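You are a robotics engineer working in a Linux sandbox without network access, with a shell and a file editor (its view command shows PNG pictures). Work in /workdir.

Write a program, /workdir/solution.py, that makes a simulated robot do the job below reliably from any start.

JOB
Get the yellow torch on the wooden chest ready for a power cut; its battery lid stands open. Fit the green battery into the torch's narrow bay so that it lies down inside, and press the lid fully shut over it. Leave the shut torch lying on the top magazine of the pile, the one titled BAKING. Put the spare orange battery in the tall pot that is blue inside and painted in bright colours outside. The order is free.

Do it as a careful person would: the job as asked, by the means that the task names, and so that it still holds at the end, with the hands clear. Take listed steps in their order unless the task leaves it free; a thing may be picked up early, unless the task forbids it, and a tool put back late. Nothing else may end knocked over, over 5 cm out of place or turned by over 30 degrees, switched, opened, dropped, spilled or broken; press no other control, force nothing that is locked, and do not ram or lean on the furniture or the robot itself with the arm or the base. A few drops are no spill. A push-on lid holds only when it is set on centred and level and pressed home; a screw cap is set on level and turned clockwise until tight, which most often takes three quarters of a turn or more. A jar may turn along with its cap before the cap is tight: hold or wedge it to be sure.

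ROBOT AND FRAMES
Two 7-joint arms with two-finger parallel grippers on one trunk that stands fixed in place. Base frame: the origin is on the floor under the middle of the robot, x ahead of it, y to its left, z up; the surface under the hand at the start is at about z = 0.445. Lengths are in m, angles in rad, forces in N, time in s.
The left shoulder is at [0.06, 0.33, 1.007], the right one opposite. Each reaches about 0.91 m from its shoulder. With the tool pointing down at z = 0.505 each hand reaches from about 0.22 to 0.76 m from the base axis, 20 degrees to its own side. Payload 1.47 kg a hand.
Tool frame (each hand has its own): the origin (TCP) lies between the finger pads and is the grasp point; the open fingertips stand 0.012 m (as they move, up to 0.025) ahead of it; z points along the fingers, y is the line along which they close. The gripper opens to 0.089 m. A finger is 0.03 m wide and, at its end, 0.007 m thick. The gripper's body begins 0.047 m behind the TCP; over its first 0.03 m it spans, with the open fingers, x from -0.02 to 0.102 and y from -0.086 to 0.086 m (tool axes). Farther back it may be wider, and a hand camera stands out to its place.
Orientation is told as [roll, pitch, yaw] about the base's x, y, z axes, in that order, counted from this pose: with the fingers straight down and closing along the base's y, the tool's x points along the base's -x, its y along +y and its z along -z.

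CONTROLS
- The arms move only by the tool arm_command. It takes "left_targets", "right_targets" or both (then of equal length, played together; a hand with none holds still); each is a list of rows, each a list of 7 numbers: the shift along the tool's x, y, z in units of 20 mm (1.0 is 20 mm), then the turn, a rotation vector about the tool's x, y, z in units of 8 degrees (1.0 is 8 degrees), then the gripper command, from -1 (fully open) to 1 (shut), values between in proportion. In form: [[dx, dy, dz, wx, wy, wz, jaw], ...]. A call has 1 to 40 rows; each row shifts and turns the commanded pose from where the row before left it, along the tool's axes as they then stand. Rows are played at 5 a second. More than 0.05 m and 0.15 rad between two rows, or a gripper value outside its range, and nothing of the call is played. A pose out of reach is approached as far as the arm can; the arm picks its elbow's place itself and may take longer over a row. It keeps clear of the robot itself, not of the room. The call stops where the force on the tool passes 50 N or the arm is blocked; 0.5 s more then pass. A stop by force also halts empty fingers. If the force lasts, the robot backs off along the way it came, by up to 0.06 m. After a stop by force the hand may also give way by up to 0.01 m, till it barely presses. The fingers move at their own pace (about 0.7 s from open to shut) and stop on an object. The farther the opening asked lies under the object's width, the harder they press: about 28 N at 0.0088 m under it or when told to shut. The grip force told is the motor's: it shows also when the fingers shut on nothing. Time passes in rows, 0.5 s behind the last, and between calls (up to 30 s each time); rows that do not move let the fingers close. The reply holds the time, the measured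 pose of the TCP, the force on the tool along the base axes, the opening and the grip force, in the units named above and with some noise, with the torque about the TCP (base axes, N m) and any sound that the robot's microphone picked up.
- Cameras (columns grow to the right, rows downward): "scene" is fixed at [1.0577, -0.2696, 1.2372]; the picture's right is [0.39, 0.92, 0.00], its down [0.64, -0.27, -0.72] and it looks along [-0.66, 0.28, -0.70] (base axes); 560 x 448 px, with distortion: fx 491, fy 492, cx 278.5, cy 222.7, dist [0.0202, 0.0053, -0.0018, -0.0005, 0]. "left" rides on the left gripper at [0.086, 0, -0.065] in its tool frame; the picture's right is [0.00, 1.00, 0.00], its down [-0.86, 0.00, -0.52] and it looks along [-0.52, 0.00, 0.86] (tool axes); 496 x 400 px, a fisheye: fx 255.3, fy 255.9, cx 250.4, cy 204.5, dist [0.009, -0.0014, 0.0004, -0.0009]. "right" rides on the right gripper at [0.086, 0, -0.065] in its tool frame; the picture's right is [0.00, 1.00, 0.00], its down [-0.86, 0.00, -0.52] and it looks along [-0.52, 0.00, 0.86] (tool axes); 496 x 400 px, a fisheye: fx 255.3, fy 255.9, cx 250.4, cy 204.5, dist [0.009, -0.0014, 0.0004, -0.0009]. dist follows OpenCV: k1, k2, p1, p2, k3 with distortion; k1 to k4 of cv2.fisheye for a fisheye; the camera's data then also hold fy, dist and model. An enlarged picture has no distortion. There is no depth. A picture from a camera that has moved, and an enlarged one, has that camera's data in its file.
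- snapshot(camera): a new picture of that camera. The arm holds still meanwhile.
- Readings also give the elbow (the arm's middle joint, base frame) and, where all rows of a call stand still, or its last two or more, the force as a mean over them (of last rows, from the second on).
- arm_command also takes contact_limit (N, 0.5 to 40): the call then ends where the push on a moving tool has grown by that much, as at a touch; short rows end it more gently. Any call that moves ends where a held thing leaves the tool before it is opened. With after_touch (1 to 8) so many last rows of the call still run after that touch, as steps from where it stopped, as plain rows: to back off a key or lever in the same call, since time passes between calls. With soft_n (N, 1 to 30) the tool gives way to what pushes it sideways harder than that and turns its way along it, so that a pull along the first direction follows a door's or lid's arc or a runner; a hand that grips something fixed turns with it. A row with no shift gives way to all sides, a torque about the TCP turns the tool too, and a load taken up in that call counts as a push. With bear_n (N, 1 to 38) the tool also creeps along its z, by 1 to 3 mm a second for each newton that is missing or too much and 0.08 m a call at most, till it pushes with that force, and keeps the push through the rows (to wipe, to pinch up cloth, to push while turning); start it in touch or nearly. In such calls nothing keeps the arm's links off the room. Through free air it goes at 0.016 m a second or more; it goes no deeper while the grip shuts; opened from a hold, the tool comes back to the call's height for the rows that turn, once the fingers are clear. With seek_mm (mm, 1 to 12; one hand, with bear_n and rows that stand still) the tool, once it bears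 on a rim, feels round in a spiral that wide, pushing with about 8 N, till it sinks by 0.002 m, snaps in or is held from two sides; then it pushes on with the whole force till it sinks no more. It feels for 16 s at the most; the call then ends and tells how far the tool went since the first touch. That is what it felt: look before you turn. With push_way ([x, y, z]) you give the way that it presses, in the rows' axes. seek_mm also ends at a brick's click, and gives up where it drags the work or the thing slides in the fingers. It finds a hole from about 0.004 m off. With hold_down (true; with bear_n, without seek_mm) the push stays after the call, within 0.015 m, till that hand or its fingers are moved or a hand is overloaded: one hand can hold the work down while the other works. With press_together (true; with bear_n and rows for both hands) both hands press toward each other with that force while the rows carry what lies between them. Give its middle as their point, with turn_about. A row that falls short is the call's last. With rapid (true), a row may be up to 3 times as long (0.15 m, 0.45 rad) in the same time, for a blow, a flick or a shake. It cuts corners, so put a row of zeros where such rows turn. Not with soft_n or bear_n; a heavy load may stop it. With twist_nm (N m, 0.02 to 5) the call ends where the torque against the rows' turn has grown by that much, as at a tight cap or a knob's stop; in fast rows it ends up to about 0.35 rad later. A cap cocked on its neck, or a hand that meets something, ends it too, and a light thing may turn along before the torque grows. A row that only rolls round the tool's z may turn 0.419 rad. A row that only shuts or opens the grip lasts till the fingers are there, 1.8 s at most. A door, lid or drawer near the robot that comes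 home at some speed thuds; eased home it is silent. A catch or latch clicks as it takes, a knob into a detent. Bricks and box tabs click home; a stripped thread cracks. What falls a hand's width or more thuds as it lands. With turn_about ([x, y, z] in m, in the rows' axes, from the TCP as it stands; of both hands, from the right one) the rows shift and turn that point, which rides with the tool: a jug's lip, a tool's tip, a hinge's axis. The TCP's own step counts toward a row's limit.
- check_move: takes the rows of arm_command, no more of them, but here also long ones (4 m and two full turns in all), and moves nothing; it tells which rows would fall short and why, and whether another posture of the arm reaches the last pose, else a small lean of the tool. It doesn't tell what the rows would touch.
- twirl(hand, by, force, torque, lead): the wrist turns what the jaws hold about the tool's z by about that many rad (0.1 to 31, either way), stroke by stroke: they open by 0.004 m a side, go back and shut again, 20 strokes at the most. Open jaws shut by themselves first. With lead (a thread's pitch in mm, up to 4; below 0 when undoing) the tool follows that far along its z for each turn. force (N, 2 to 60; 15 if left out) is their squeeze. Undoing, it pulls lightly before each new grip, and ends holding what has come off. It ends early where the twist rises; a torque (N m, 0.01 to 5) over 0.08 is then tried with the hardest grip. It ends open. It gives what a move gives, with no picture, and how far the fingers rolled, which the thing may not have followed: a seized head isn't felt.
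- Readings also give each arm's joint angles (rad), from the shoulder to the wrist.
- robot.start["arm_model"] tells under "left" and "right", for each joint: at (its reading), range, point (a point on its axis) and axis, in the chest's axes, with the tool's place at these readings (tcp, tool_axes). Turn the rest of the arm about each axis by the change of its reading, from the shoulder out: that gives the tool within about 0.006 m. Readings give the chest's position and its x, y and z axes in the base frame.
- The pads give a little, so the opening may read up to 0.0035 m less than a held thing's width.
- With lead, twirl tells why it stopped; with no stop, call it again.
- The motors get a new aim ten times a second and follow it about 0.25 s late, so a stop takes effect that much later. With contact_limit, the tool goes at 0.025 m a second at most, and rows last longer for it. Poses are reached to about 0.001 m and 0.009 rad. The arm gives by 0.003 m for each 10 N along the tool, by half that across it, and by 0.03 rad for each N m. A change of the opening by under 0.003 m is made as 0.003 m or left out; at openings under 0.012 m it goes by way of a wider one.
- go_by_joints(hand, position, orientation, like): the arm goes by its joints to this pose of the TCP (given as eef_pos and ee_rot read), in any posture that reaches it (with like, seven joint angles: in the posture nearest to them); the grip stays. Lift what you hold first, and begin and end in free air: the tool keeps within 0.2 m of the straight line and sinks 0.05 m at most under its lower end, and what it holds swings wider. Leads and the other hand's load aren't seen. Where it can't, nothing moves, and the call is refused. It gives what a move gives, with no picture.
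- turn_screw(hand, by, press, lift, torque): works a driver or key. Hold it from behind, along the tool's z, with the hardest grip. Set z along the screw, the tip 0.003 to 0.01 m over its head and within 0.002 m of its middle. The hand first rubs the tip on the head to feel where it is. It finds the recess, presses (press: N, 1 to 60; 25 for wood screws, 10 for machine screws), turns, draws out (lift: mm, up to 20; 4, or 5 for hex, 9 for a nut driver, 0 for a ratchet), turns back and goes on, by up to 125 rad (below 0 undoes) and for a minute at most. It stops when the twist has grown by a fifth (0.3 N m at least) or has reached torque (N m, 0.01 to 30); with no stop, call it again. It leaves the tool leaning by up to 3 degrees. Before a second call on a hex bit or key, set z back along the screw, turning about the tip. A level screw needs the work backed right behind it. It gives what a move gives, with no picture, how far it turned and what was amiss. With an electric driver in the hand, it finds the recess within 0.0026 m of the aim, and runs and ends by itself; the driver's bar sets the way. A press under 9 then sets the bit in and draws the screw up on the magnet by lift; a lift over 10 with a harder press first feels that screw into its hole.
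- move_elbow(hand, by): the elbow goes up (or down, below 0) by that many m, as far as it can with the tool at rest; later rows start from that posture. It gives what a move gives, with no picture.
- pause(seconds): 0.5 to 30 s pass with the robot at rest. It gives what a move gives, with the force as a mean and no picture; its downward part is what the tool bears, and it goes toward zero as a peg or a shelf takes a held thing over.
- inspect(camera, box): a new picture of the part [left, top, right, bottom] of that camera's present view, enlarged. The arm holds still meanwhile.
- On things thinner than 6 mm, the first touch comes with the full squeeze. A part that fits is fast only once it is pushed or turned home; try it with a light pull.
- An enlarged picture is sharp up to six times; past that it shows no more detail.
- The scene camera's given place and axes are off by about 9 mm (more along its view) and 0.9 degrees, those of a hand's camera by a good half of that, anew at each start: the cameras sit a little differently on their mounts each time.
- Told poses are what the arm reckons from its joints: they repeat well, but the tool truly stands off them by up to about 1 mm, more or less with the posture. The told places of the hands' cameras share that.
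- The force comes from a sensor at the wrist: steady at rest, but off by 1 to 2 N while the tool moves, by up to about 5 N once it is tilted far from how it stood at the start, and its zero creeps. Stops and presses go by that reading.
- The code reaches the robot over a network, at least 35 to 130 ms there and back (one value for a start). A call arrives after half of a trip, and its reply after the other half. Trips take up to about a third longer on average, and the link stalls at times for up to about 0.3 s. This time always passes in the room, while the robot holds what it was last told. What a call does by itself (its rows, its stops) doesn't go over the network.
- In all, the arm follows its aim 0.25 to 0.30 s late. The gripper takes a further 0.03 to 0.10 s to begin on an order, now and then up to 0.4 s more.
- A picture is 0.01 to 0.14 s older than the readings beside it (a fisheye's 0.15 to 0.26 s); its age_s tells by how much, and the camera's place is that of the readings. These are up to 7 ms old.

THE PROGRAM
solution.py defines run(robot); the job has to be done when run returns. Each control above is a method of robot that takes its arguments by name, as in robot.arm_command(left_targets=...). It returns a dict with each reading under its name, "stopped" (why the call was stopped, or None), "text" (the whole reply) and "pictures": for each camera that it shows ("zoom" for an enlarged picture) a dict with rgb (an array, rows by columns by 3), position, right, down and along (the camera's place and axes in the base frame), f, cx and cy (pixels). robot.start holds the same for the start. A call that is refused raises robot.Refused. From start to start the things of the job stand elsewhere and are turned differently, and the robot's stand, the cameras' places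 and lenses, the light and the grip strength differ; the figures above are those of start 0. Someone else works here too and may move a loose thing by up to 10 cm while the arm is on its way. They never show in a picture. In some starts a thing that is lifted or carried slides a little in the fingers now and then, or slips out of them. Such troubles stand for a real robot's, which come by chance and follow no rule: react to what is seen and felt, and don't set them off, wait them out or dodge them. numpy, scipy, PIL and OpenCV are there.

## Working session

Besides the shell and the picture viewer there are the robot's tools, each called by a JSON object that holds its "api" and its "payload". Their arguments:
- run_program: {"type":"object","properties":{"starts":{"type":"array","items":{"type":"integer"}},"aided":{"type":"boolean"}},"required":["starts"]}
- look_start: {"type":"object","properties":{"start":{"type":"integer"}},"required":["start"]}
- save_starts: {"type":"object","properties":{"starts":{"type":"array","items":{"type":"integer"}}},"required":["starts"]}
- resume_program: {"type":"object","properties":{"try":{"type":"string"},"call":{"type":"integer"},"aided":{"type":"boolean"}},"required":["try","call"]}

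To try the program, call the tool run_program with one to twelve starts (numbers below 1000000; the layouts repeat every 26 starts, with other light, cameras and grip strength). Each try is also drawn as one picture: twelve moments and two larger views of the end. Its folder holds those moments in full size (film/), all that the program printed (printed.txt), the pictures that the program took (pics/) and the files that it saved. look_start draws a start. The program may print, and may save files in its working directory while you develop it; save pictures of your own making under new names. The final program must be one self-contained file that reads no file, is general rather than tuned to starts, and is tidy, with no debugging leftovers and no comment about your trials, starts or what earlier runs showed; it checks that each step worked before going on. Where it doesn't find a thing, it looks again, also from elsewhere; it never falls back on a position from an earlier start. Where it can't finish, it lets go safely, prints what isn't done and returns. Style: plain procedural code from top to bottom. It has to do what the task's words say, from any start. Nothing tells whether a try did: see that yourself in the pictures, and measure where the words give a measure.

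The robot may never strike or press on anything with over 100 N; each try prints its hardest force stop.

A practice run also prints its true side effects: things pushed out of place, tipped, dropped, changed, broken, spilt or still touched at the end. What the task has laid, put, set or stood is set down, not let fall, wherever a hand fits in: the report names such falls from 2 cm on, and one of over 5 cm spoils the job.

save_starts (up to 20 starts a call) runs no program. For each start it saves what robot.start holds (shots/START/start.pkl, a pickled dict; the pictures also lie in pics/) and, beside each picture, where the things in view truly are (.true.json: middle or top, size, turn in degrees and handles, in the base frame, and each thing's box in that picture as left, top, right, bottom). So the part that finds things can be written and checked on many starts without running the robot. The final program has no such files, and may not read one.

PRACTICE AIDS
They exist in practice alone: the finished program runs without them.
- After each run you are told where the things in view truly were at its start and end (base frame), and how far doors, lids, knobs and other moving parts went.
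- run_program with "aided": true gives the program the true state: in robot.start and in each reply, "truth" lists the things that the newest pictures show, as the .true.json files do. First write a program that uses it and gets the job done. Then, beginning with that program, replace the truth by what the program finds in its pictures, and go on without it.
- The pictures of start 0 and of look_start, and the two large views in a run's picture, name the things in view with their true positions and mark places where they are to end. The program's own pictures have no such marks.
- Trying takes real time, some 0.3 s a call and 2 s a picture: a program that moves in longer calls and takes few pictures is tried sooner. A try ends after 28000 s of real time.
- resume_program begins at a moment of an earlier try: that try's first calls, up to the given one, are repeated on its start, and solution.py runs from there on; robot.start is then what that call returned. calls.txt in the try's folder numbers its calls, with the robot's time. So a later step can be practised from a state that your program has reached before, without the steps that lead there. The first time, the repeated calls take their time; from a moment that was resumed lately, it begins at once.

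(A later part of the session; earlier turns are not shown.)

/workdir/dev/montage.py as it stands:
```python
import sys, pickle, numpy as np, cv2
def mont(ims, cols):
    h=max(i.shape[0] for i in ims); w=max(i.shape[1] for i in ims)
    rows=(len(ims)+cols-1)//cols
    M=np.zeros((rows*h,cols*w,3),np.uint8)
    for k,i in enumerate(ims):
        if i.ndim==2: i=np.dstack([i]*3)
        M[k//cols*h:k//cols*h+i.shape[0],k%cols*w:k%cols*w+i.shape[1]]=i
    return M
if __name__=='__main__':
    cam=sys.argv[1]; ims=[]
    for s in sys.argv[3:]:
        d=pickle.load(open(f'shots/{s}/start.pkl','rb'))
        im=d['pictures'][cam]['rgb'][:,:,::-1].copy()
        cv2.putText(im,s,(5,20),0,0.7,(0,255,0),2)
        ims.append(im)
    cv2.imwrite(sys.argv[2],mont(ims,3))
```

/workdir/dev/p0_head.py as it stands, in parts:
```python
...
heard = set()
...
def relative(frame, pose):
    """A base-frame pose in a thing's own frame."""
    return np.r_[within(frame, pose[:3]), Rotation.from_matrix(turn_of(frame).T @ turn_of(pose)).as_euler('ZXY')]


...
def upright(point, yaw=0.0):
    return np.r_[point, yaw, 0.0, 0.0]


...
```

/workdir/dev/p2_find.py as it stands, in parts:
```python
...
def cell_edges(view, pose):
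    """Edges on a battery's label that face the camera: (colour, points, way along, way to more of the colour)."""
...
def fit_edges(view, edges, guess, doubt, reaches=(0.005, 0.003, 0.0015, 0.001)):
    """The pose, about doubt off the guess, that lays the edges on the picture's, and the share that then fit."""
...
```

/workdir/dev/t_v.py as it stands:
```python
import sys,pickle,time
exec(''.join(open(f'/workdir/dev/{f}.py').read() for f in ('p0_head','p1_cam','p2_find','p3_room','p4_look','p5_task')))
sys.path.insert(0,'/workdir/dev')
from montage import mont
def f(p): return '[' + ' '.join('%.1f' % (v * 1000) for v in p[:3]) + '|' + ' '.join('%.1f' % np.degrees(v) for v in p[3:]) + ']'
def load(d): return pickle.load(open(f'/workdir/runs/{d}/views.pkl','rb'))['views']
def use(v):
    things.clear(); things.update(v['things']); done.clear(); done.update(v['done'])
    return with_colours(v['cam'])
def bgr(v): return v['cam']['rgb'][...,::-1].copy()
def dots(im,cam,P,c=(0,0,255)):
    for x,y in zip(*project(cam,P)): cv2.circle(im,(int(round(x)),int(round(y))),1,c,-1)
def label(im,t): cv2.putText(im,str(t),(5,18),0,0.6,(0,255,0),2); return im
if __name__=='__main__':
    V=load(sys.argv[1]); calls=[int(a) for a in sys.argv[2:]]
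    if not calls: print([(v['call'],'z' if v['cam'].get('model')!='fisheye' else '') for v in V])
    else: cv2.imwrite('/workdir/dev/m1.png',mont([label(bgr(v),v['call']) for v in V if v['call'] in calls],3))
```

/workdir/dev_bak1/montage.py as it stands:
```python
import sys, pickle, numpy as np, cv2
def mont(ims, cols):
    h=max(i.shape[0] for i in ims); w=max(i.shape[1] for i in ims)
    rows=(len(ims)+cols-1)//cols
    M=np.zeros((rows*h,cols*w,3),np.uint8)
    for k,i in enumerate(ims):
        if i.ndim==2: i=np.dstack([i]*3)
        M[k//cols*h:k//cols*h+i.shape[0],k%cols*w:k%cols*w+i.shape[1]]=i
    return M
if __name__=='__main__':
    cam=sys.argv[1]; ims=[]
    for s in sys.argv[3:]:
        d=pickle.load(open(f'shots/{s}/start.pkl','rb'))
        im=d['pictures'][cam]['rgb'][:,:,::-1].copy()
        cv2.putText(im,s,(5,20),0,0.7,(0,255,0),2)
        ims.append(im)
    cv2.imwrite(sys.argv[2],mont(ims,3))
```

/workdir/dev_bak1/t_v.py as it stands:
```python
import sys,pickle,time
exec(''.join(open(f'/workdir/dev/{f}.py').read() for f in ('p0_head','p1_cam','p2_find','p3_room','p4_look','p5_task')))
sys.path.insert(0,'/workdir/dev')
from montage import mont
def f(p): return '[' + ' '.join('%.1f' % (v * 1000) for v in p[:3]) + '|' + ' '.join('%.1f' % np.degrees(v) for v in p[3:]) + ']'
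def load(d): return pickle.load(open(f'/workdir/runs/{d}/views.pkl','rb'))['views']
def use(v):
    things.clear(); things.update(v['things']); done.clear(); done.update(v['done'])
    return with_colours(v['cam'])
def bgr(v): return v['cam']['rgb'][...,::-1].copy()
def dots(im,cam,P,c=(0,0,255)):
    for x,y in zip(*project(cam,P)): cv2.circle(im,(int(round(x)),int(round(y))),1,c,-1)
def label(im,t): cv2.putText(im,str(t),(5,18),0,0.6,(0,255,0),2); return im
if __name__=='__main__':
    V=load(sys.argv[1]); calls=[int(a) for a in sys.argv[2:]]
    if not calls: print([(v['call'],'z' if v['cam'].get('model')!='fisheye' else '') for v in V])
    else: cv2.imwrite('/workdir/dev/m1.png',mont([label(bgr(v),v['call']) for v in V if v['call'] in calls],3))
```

{"api": "run_program", "payload": {"starts": [4,3], "aided": true}}

```text
start 4: the program ran to its end; ended at 218 s after 150 calls; force stops 1, the hardest at 50 N; side effects: none; picture: runs/014_start4/film.png
truly, at the start (base frame, m): rechargeable battery middle [0.582, -0.124, 0.461], turned -91.0 degrees; battery bay of the torch top [0.488, 0.015, 0.45], turned 139.0 degrees; battery lid of the torch middle [0.456, -0.022, 0.532], turned to 100.0 degrees (shut 0.0, open 100.0); torch middle [0.501, 0.03, 0.473], turned 139.0 degrees; magazine middle [0.524, 0.294, 0.479], turned 91.0 degrees; rechargeable battery middle [0.551, -0.204, 0.461], turned -31.0 degrees; painted pot middle [0.304, 0.046, 0.52], turned -88.0 degrees; magazine middle [0.524, 0.289, 0.471], turned 98.0 degrees; magazine middle [0.524, 0.287, 0.464], turned 90.0 degrees; magazine middle [0.524, 0.294, 0.456], turned 96.0 degrees; magazine middle [0.524, 0.29, 0.449], turned 94.0 degrees; torch switch middle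 [0.526, 0.06, 0.51], turned to -0.0 degrees (shut 0.0, open 50.0); chest lid middle [0.49, 0.24, 0.428], turned to -0.0 degrees (shut 0.0, open 98.0)
truly, at the end (base frame, m): rechargeable battery middle [0.518, 0.272, 0.503], turned 150.0 degrees; battery bay of the torch top [0.517, 0.272, 0.487], turned 150.0 degrees; battery lid of the torch middle [0.518, 0.273, 0.528], turned to -0.0 degrees (shut 0.0, open 100.0); torch middle [0.527, 0.29, 0.51], turned 150.0 degrees; magazine middle [0.524, 0.294, 0.479], turned 91.0 degrees; painted pot middle [0.304, 0.046, 0.52], turned -88.0 degrees; torch switch middle [0.547, 0.323, 0.548], turned to -0.0 degrees (shut 0.0, open 50.0); tv remote power key middle [0.421, 0.55, 0.466], slid to -0.0 (shut 0.0, open 0.002); tv remote channel up key middle [0.457, 0.55, 0.466], slid to -0.0 (shut 0.0, open 0.002); tv remote mute key middle [0.491, 0.55, 0.466], slid to -0.0 (shut 0.0, open 0.002); tv remote middle [0.509, 0.55, 0.455], turned 90.0 degrees; disc player remote play key middle [0.441, 0.64, 0.466], slid to -0.0 (shut 0.0, open 0.002); disc player remote stop key middle [0.477, 0.64, 0.466], slid to -0.0 (shut 0.0, open 0.002); magazine middle [0.524, 0.289, 0.471], turned 98.0 degrees; magazine middle [0.524, 0.287, 0.464], turned 90.0 degrees; magazine middle [0.524, 0.294, 0.456], turned 96.0 degrees
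truly, parts that move: battery lid of the torch turns from 0 (shut) to 100 (open) degrees: 100 at the start, -0 to 100 on the way, -0 at the end; torch switch turns from 0 (shut) to 50 (open) degrees: -0 at the start, -0 to -0 on the way, -0 at the end; chest lid turns from 0 (shut) to 98 (open) degrees: -0 at the start, -0 to -0 on the way, -0 at the end; tv remote channel up key slides from 0 (shut) to 2 (open) mm: -0 at the start, -0 to -0 on the way, -0 at the end; tv remote mute key slides from 0 (shut) to 2 (open) mm: -0 at the start, -0 to -0 on the way, -0 at the end; tv remote power key slides from 0 (shut) to 2 (open) mm: -0 at the start, -0 to -0 on the way, -0 at the end; disc player remote play key slides from 0 (shut) to 2 (open) mm: -0 at the start, -0 to -0 on the way, -0 at the end; disc player remote stop key slides from 0 (shut) to 2 (open) mm: -0 at the start, -0 to -0 on the way, -0 at the end
done: ['green', 'lid', 'orange', 'torch']

start 3: the program ran to its end; ended at 247 s after 164 calls; force stops 0; side effects: none; picture: runs/014_start3/film.png
truly, at the start (base frame, m): rechargeable battery middle [0.551, -0.036, 0.461], turned 98.0 degrees; battery bay of the torch top [0.48, 0.115, 0.45], turned 80.0 degrees; battery lid of the torch middle [0.432, 0.123, 0.532], turned to 100.0 degrees (shut 0.0, open 100.0); torch middle [0.5, 0.111, 0.473], turned 80.0 degrees; magazine middle [0.535, 0.364, 0.479], turned 91.0 degrees; rechargeable battery middle [0.584, -0.165, 0.461], turned -167.0 degrees; painted pot middle [0.457, -0.181, 0.52], turned 4.0 degrees; torch switch middle [0.538, 0.105, 0.51], turned to -0.0 degrees (shut 0.0, open 50.0); magazine middle [0.535, 0.359, 0.471], turned 98.0 degrees; magazine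 middle [0.535, 0.357, 0.464], turned 90.0 degrees; magazine middle [0.535, 0.364, 0.456], turned 96.0 degrees; magazine middle [0.535, 0.36, 0.449], turned 94.0 degrees; chest lid middle [0.59, 0.24, 0.428], turned to -0.0 degrees (shut 0.0, open 98.0)
truly, at the end (base frame, m): rechargeable battery middle [0.447, 0.088, 0.482], turned 88.0 degrees; battery bay of the torch top [0.449, 0.091, 0.45], turned 88.0 degrees; battery lid of the torch middle [0.4, 0.093, 0.532], turned to 100.0 degrees (shut 0.0, open 100.0); torch middle [0.469, 0.091, 0.473], turned 88.0 degrees; magazine middle [0.535, 0.364, 0.479], turned 91.0 degrees; rechargeable battery middle [0.457, -0.181, 0.465], turned 178.0 degrees; painted pot middle [0.457, -0.181, 0.52], turned 4.0 degrees; magazine middle [0.535, 0.359, 0.471], turned 98.0 degrees; tv remote power key middle [0.432, 0.62, 0.466], slid to -0.0 (shut 0.0, open 0.002); tv remote channel up key middle [0.468, 0.62, 0.466], slid to -0.0 (shut 0.0, open 0.002); magazine middle [0.535, 0.357, 0.464], turned 90.0 degrees; magazine middle [0.535, 0.364, 0.456], turned 96.0 degrees; tv remote mute key middle [0.502, 0.62, 0.466], slid to -0.0 (shut 0.0, open 0.002); magazine middle [0.535, 0.36, 0.449], turned 94.0 degrees; tv remote middle [0.52, 0.62, 0.455], turned 90.0 degrees
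truly, parts that move: battery lid of the torch turns from 0 (shut) to 100 (open) degrees: 100 at the start, 100 to 100 on the way, 100 at the end; torch switch turns from 0 (shut) to 50 (open) degrees: -0 at the start, -0 to -0 on the way, -0 at the end; chest lid turns from 0 (shut) to 98 (open) degrees: -0 at the start, -0 to -0 on the way, -0 at the end; tv remote power key slides from 0 (shut) to 2 (open) mm: -0 at the start, -0 to -0 on the way, -0 at the end; tv remote channel up key slides from 0 (shut) to 2 (open) mm: -0 at the start, -0 to -0 on the way, -0 at the end; tv remote mute key slides from 0 (shut) to 2 (open) mm: -0 at the start, -0 to -0 on the way, -0 at the end
fit_green: the green battery does not go down into the bay
fit_green: the green battery does not go down into the bay
fit_green: the green battery does not go down into the bay
done: ['orange']
```

```bash
cd /workdir && cat > dev/lg.sh <<'E'
#!/bin/bash
# lg.sh RUN from-pattern [n] : compact log
sed -n "/$2/,\$p" /workdir/runs/$1/log.txt | grep -v '== \(let_go\|come_over\|carry_low\)\|search \(pot\|orange\|pile\)' | sed -E 's/ +/ /g; s/stopped in row ([0-9]+) \([a-z]+ hand\): (.{22}).*(\[heard.*)?/STOP\1 \2/; s/ p\[[^ ]* [^ ]* [^ ]*//; s/, / /g' | cut -c1-170 | head -${3:-60}
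E
chmod +x dev/lg.sh; dev/lg.sh 014_start4 'fit light' 75; echo; dev/lg.sh 014_start3 'fit light' 30; grep -h heard runs/014*/log.txt | cut -c1-250
```

```text
 116.4 fit light 1.00 [500.8 28.3 445.7 | -130.8 0.0 0.0] change [2.2 0.9 0.7 | -1.5 0.0 0.0] err(1.4 0.9 0.7 | 0.2) tilt 0
 116.4 fit pale 0.88 [490.7 15.2 594.5 | -129.4 0.0 0.9] change [-1.8 0.8 1.3 | -0.2 0.0 1.0] err(-1.2 1.2 2.5 | -0.4) tilt 1
 117.6 #86 r n2 [485.9 12.9 541.6 | -130.4 -0.2 -0.9] F [0.0 -0.4 -0.6] w 0.0328 
 118.8 #88 truth r[0.486 0.012 0.527]/139.0/1 lid 100.0 t[0.501 0.03 0.473]/139.0/0 r[0.305 0.046 0.465]/-4.0/0
 118.8 fit light 0.83 [500.7 28.5 445.3 | -131.0 0.0 0.0] change [-0.1 -0.2 -0.4 | -0.1 0.0 0.0] err(1.3 0.8 0.3 | 0.0) tilt 0
 118.8 fit pale 0.89 [488.0 12.8 529.0 | -130.6 -0.2 0.1] change [-0.2 0.2 0.2 | -0.0 0.0 0.1] err(-2.0 1.0 2.0 | 0.4) tilt 1
 120.1 #90 r n2 [485.3 12.2 519.5 | -130.4 -0.2 -0.9] F [0.1 -0.3 -0.4] w 0.0328 
 120.9 #91 r n1 [486.3 12.3 519.3 | -130.4 -0.2 -1.0] F [0.1 -0.3 -0.5] w 0.0328 
 121.8 #92 r n1 [485.4 13.1 518.9 | -130.4 -0.2 -1.0] F [0.1 -0.6 -0.4] w 0.0328 
 123.2 #93 r n4 [486.9 14.0 514.0 | -130.4 -0.1 -0.8] F [1.3 0.2 4.4] w 0.0328 
 124.6 #94 r n1 [486.8 13.8 513.9 | -130.4 -0.1 -0.8] F [0.1 -0.4 0.5] w 0.0417 
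 126.5 #95 r n5 [484.7 12.8 551.0 | -130.7 -0.1 -1.1] F [0.0 -0.2 0.0] w 0.0417 
 127.9 #96 r n3 [485.4 12.5 660.6 | -130.6 -0.1 -1.0] F [0.1 -0.2 0.5] w 0.0417 
 129.6 #98 r n3 [477.1 1.3 660.7 | -130.7 -0.2 0.0] F [0.2 -0.3 0.1] w 0.0887 
 130.7 #100 truth r[0.487 0.015 0.499]/139.0/1 lid 100.0 t[0.5 0.029 0.473]/139.0/0 r[0.305 0.046 0.465]/-4.0/0
 130.7 search torch 1 0.97 [500.3 29.1 445.0 | 230.2 0.0 0.0] err(-0.3 0.2 0.0 | 1.2) tilt 0 0.1s
 130.7 fit pale 1.00 [486.8 12.3 498.7 | -130.5 0.0 -2.5] change [1.6 0.3 3.7 | -0.7 0.0 -2.5] err(2.2 1.6 -0.3 | 0.5) tilt 1
 130.7 == press right
 132.5 #102 r n1 [477.3 1.4 660.7 | -130.7 -0.2 0.0] F [0.3 -0.4 0.2] w 0.0 
 133.9 #103 r n3 [487.0 12.5 552.4 | -129.7 -0.1 -0.2] F [0.0 -0.2 0.4] w 0.0 
 135.9 #104 r n17 [487.8 13.0 538.3 | -129.7 -0.1 -0.2] F [0.2 -0.1 0.6] w 0.0 STOP7 the force on the tool 
 143.9 #105 r n40 [488.9 14.2 505.8 | -129.7 -0.1 -0.1] F [0.4 -0.3 1.1] w 0.0 STOP37 the force on the tool 
 145.5 #106 r n4 [486.9 12.9 660.1 | -129.7 -0.1 -0.1] F [0.1 -0.3 0.2] w 0.0 
 145.5 == shut_lid
 147.6 #108 r n3 [477.5 2.0 659.6 | -129.7 0.2 0.1] F [0.4 0.2 0.4] w 0.0887 
 148.7 #110 truth r[0.489 0.015 0.466]/139.0/0 lid 100.0 t[0.502 0.031 0.473]/139.0/0 r[0.305 0.046 0.465]/-4.0/0
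 148.7 search torch 1 0.96 [502.3 30.3 445.0 | 230.6 0.0 0.0] err(0.3 0.7 0.0 | 1.6) tilt 0 0.1s
 148.7 fit pale 1.00 [489.3 12.2 464.5 | -130.7 0.0 -1.3] change [2.3 1.4 -1.5 | -1.3 0.0 -1.3] err(2.0 2.1 -1.5 | 0.3) tilt 0
 150.5 #112 r n1 [477.7 2.0 659.6 | -129.7 0.2 0.1] F [0.2 0.0 0.4] w 0.0 
 152.9 #113 r n9 [432.3 -55.2 563.9 | -129.3 0.2 0.1] F [0.1 -0.3 0.5] w 0.0 
 158.5 #114 r n25 [487.2 11.4 536.7 | -129.2 0.2 0.1] F [0.1 -0.2 0.4] w 0.0 
 160.0 #115 r n4 [486.5 11.3 659.3 | -129.2 0.2 0.2] F [0.4 0.2 -0.1] w 0.0 
 161.9 #117 r n3 [479.9 3.4 659.6 | -129.2 0.2 0.1] F [-0.1 0.1 0.4] w 0.0887 
 163.1 #119 truth r[0.489 0.015 0.466]/139.0/0 lid 21.2 t[0.502 0.031 0.473]/139.0/0 r[0.305 0.046 0.465]/-4.0/0
 163.1 search torch 1 0.91 [502.0 31.1 445.0 | 227.8 0.0 0.0] err(-0.1 -0.1 0.0 | -1.2) tilt 0 0.1s
 163.1 == press right
 164.7 #120 r n1 [480.0 3.4 659.6 | -129.2 0.2 0.1] F [0.3 -0.1 0.4] w 0.0 
 166.1 #121 r n3 [501.2 30.4 568.7 | -132.1 0.0 0.1] F [0.1 0.0 0.5] w 0.0 
 170.0 #122 r n17 [502.5 30.9 529.4 | -132.1 0.1 0.2] F [0.4 -0.1 1.8] w 0.0 STOP16 the force on the tool 
 172.9 #123 r n21 [503.5 32.2 525.3 | -132.0 0.2 0.6] F [0.3 -0.3 1.5] w 0.0 STOP12 the force on the tool 
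 174.5 #124 r n4 [503.9 32.3 659.8 | -132.0 0.2 0.6] F [0.3 -0.3 0.3] w 0.0 
 174.5 == lay_torch
 178.4 #126 r n16 [400.3 -459.5 850.8 | -91.9 0.0 0.1] F [-0.1 0.0 0.5] w 0.0 
 178.4 plan torch ('left' '[8.0 0.0 31.6 | -0.0 0.0 0.0]' 'end' '[522.3 284.1 514.1 | 240.0 0.0 0.0]') 0.0s
 178.4 == pick_up left torch
 183.6 #129 l n21 [497.3 24.7 659.7 | 228.0 0.2 0.4] F [-0.1 0.2 0.2] w 0.0887 
 184.8 #131 truth r[0.491 0.016 0.466]/139.0/0 lid -0.0 t[0.504 0.032 0.473]/139.0/0 r[0.305 0.046 0.465]/-4.0/0
 184.8 search torch 1 0.92 [506.4 32.8 445.0 | 228.8 0.0 0.0] err(-2.2 1.3 0.0 | -0.3) tilt 0 0.1s
 186.3 #132 l n3 [502.0 27.1 560.7 | 228.9 0.2 0.0] F [-0.5 0.2 0.0] w 0.0801 
 187.5 #134 truth r[0.491 0.016 0.466]/139.0/0 lid -0.0 t[0.504 0.032 0.473]/139.0/0 r[0.305 0.046 0.465]/-4.0/0
 187.5 search torch 1 0.84 [507.1 30.9 445.0 | 232.0 0.0 0.0] err(-1.2 3.1 0.0 | 3.0) tilt 0 0.1s
 188.6 #135 l n1 [502.7 24.3 546.4 | 232.0 0.3 0.0] F [0.1 0.3 0.0] w 0.0801 
 192.8 #136 l n18 [503.3 24.0 476.1 | 232.0 0.3 -0.1] F [-0.1 0.0 0.5] w 0.0801 
 194.6 #137 l n1 [503.1 24.2 476.0 | 232.0 0.2 0.0] F [-1.1 1.0 2.5] w 0.0553 
 196.1 #138 l n4 [503.0 23.7 500.8 | 232.0 0.2 -0.1] F [0.0 0.0 -2.2] w 0.0553 
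 196.1 == put_down left
 201.0 #140 l n21 [523.5 283.6 538.9 | 240.1 0.1 -0.1] F [-0.2 0.4 -2.2] w 0.0553 
 204.7 #141 l n19 [523.2 283.8 513.6 | 240.1 0.1 -0.1] F [-0.3 0.3 -2.1] w 0.0553 STOP15 the force on the tool 
 207.1 #143 l n1 [523.5 283.8 513.8 | 240.1 0.1 -0.1] F [-0.1 0.5 0.4] w 0.0796 
 208.7 #144 l n5 [523.6 283.6 553.7 | 240.1 0.1 -0.1] F [0.1 0.2 0.1] w 0.0796 
 210.1 #145 l n3 [522.8 283.3 660.1 | 240.1 0.1 -0.1] F [0.2 0.0 0.3] w 0.0796 
 211.1 #146 l n2 [522.6 283.1 699.9 | 240.1 0.2 -0.1] F [0.2 0.4 0.0] w 0.0884 
 212.3 #148 truth r[0.518 0.272 0.503]/150.0/0 lid -0.0 t[0.527 0.29 0.51]/150.0/0 r[0.305 0.046 0.465]/-4.0/0
 212.3 search torch 1 0.47 [168.7 -2.8 445.0 | 332.3 0.0 0.0] err(432.7 -163.9 -37.0 | 92.3) tilt 0 0.1s
 212.3 search torch 1 pile 0.91 [530.5 290.4 482.5 | 239.5 0.0 0.0] err(-2.1 2.9 0.5 | -0.5) tilt 0 0.1s
 212.3 == park_hands
 217.7 #150 l n22 [398.8 459.1 850.2 | 91.5 0.0 -0.2] F [-0.1 0.1 0.1] w 0.0884 

 107.6 fit light 1.00 [498.4 111.1 446.2 | 170.3 0.0 0.0] change [1.3 0.7 1.2 | -1.2 0.0 0.0] err(1.6 0.1 1.2 | 0.3) tilt 0
 107.6 fit pale 0.86 [482.4 113.3 594.4 | 171.7 0.0 1.3] change [-2.9 0.1 1.9 | -0.1 0.0 1.3] err(-1.4 -0.5 2.4 | -0.3) tilt 0
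 108.9 #85 r n2 [475.3 114.4 541.0 | -189.5 -0.1 -1.3] F [-0.1 -0.1 -1.2] w 0.0328 
 110.1 #87 truth r[0.477 0.114 0.527]/80.0/1 lid 100.0 t[0.5 0.111 0.473]/80.0/0 r[0.457 -0.181 0.465]/178.0/36
 110.1 fit light 0.95 [498.0 111.0 445.1 | 170.4 0.0 0.0] change [0.4 0.2 -1.1 | 0.1 0.0 0.0] err(1.9 0.3 0.1 | 0.4) tilt 0
 110.1 fit pale 0.87 [478.3 113.4 529.2 | 170.4 -0.1 0.2] change [-0.6 0.3 -0.0 | 0.0 0.0 0.3] err(-1.4 0.4 2.2 | 0.4) tilt 1
 111.3 #89 r n2 [475.1 114.9 519.5 | -189.5 -0.2 -1.3] F [-0.1 -0.3 -0.5] w 0.0328 
 112.6 #90 r n4 [476.1 115.7 515.6 | -189.3 -0.1 -1.9] F [-1.1 -0.8 6.2] w 0.0328 
 114.0 #91 r n1 [476.0 115.4 515.5 | -189.3 -0.1 -2.0] F [-0.2 -0.1 0.0] w 0.0416 
 115.6 #92 r n5 [474.6 114.0 550.7 | -189.3 -0.1 -2.0] F [-0.1 -0.3 -0.2] w 0.0416 
 116.9 #93 r n3 [475.6 114.3 660.5 | -189.3 -0.1 -1.6] F [0.2 0.1 0.2] w 0.0416 
 118.6 #95 r n3 [462.7 115.6 661.3 | -189.7 0.0 0.1] F [0.1 -0.2 -0.1] w 0.0888 
 119.7 #97 truth r[0.478 0.115 0.491]/81.0/23 lid 100.0 t[0.5 0.111 0.473]/80.0/0 r[0.457 -0.181 0.465]/178.0/36
 119.7 search torch 1 0.96 [499.7 111.6 445.0 | 170.6 0.0 0.0] err(0.4 -0.6 0.0 | 0.6) tilt 0 0.1s
 119.7 fit pale 1.00 [476.2 114.9 490.4 | 170.6 0.0 -22.1] change [3.8 0.6 -4.6 | 0.0 0.0 -22.1] err(1.8 0.4 -0.6 | -0.4) tilt 23
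 119.7 == press right
 121.4 #99 r n1 [463.0 115.5 661.3 | -189.7 0.0 0.1] F [0.2 -0.2 0.0] w 0.0 
 123.4 #100 r n3 [480.3 115.8 552.0 | -189.2 0.0 -0.2] F [-0.3 -0.2 0.0] w 0.0 
 125.4 #101 r n17 [481.0 116.1 536.2 | -189.2 0.0 -0.2] F [0.0 -0.2 0.3] w 0.0 STOP7 the force on the tool 
 129.2 #102 r n40 [487.0 118.6 529.6 | -189.2 -0.3 0.0] F [-0.2 0.0 0.0] w 0.0 STOP16 the force on the tool 
 136.0 #103 r n36 [501.3 128.1 516.9 | -189.3 -1.8 0.9] F [-0.3 -0.2 0.0] w 0.0 STOP31 the force on the tool 
 141.8 #104 r n26 [512.3 140.2 510.8 | -189.3 -3.4 1.5] F [-0.5 -0.6 29.7] w 0.0 
 144.1 #105 r n5 [502.3 128.2 657.7 | -189.4 -1.8 1.0] F [-0.2 0.1 -0.1] w 0.0 
 144.1 !! fit_green the green battery does not go down into the bay
 144.1 == take_stock
 145.7 #106 r n1 [502.1 128.6 660.5 | -189.4 -1.8 1.0] F [0.1 -0.2 -0.4] w 0.0 
 151.7 #108 r n24 [440.8 -199.9 821.0 | -25.7 -0.2 0.3] F [0.3 0.0 -0.2] w 0.0888 
 152.8 #110 truth r[0.47 0.109 0.482]/80.0/41 lid 100.0 t[0.493 0.108 0.473]/80.0/0 r[0.457 -0.181 0.465]/178.0/36
 156.3 #112 r n14 [499.7 0.7 720.7 | -108.7 0.1 -0.1] F [-0.2 -0.1 0.2] w 0.0888 
 157.5 #114 truth r[0.47 0.109 0.482]/80.0/41 lid 100.0 t[0.493 0.108 0.473]/80.0/0 r[0.457 -0.181 0.465]/178.0/36
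  78.8    #57 r n1 [304.7 45.8 569.5 | -270.0 0.0 0.2] F [0.0, -0.4, 0.5] w 0.0376  heard: thud
 172.9    #123 r n21 [503.5 32.2 525.3 | -132.0 0.2 0.6] F [0.3, -0.3, 1.5] w 0.0 stopped in row 12 (right hand): the force on the tool passed its limit at 50 N (the readin heard: click
```

```bash
cd /workdir && grep -h "heard: click" runs/014*/log.txt | cut -c1-60; cat runs/014_start4/calls.txt | sed -n '120,126p' | cut -c1-400
cat > dev/t_c.py <<'E'
import glob
exec(open('/workdir/dev/t_v.py').read().split("if __name__")[0])
Z=[]
for d in sorted(glob.glob('/workdir/runs/01[0-9]*/views.pkl')):
    d=d.split('/')[-2]
    if d[:3] in ('011','012'): continue
    for v in load(d):
        if v['cam'].get('model')=='fisheye' or not v['truth']: continue
        B=[t for t in v['truth'] if t['name']=='rechargeable battery']
        t=min(B,key=lambda t:np.linalg.norm(t['centre'][:2]-v['pose'][:2]))
        if t.get('tilt',0)>10: continue
        T=upright(t['centre'],np.radians(t['yaw']+90))
        dist=v['pose'][2]-T[2]
        kind='hand' if v['loads'] else 'table' if dist<.1 else 'bay'
        if d[:3]=='010' and kind=='hand': continue
        Z.append((d,v,T,kind,use(v)))
def trial():
    for kind in ('hand','table','bay'):
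        E=[]
        for d,v,T,k,view in Z:
            if k!=kind: continue
            p,sh=fit_edges(view,cell_edges(view,T),T,np.array([.004,.004,.006,.05,0,.05]))
            e=relative(T,p); E.append([*e[:3]*1e3,np.degrees(e[5]),sh])
        E=np.array(E); print('  ',kind,len(E),E.mean(0).round(2),E.std(0).round(1))
if __name__=='__main__':
  for R in (.0162,.0166,.0170,.0174):
    CELL_RADIUS=R; print(R); trial()
E
python dev/t_c.py
```

```text
 172.9    #123 r n21 [503.5 32.2 525.3 | -132.0 0.2 0.6] F [
120 164.7 s arm_command
121 166.1 s arm_command
122 170.0 s arm_command
123 172.9 s arm_command
124 174.5 s arm_command
125 174.6 s check_move
126 178.4 s arm_command
0.0162
   hand 6 [-3.24  0.65  3.64  1.58  0.89] [0.3 0.6 0.4 0.5 0. ]
   table 16 [-2.82  0.19  3.78  2.55  0.99] [1.7 0.9 2.2 1.6 0. ]
   bay 2 [ 2.31  1.82 -0.79 -2.42  1.  ] [0.1 0.2 0.7 0.5 0. ]
0.0166
   hand 6 [-1.42  0.69  2.1   0.71  0.88] [0.3 0.6 0.4 0.5 0. ]
   table 16 [-1.62  0.2   1.94  1.66  0.99] [0.9 0.9 1.1 0.8 0. ]
   bay 2 [ 2.02  1.83 -0.77 -1.76  1.  ] [0.1 0.2 0.7 0.5 0. ]
0.017
   hand 6 [ 0.45  0.73  0.55 -0.17  0.88] [0.3 0.6 0.3 0.5 0. ]
   table 16 [ 0.24  0.21 -0.63  0.16  1.  ] [0.6 0.8 0.5 0.2 0. ]
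   bay 2 [ 1.6   1.84 -0.61 -0.84  1.  ] [0.1 0.3 0.7 0.5 0. ]
0.0174
   hand 6 [ 2.34  0.76 -1.   -1.08  0.88] [0.3 0.6 0.3 0.5 0. ]
   table 16 [ 1.69  0.21 -2.76 -1.02  1.  ] [0.8 0.8 0.5 0.3 0. ]
   bay 2 [ 1.08  1.86 -0.27  0.21  0.96] [0.  0.3 0.7 0.4 0. ]
```

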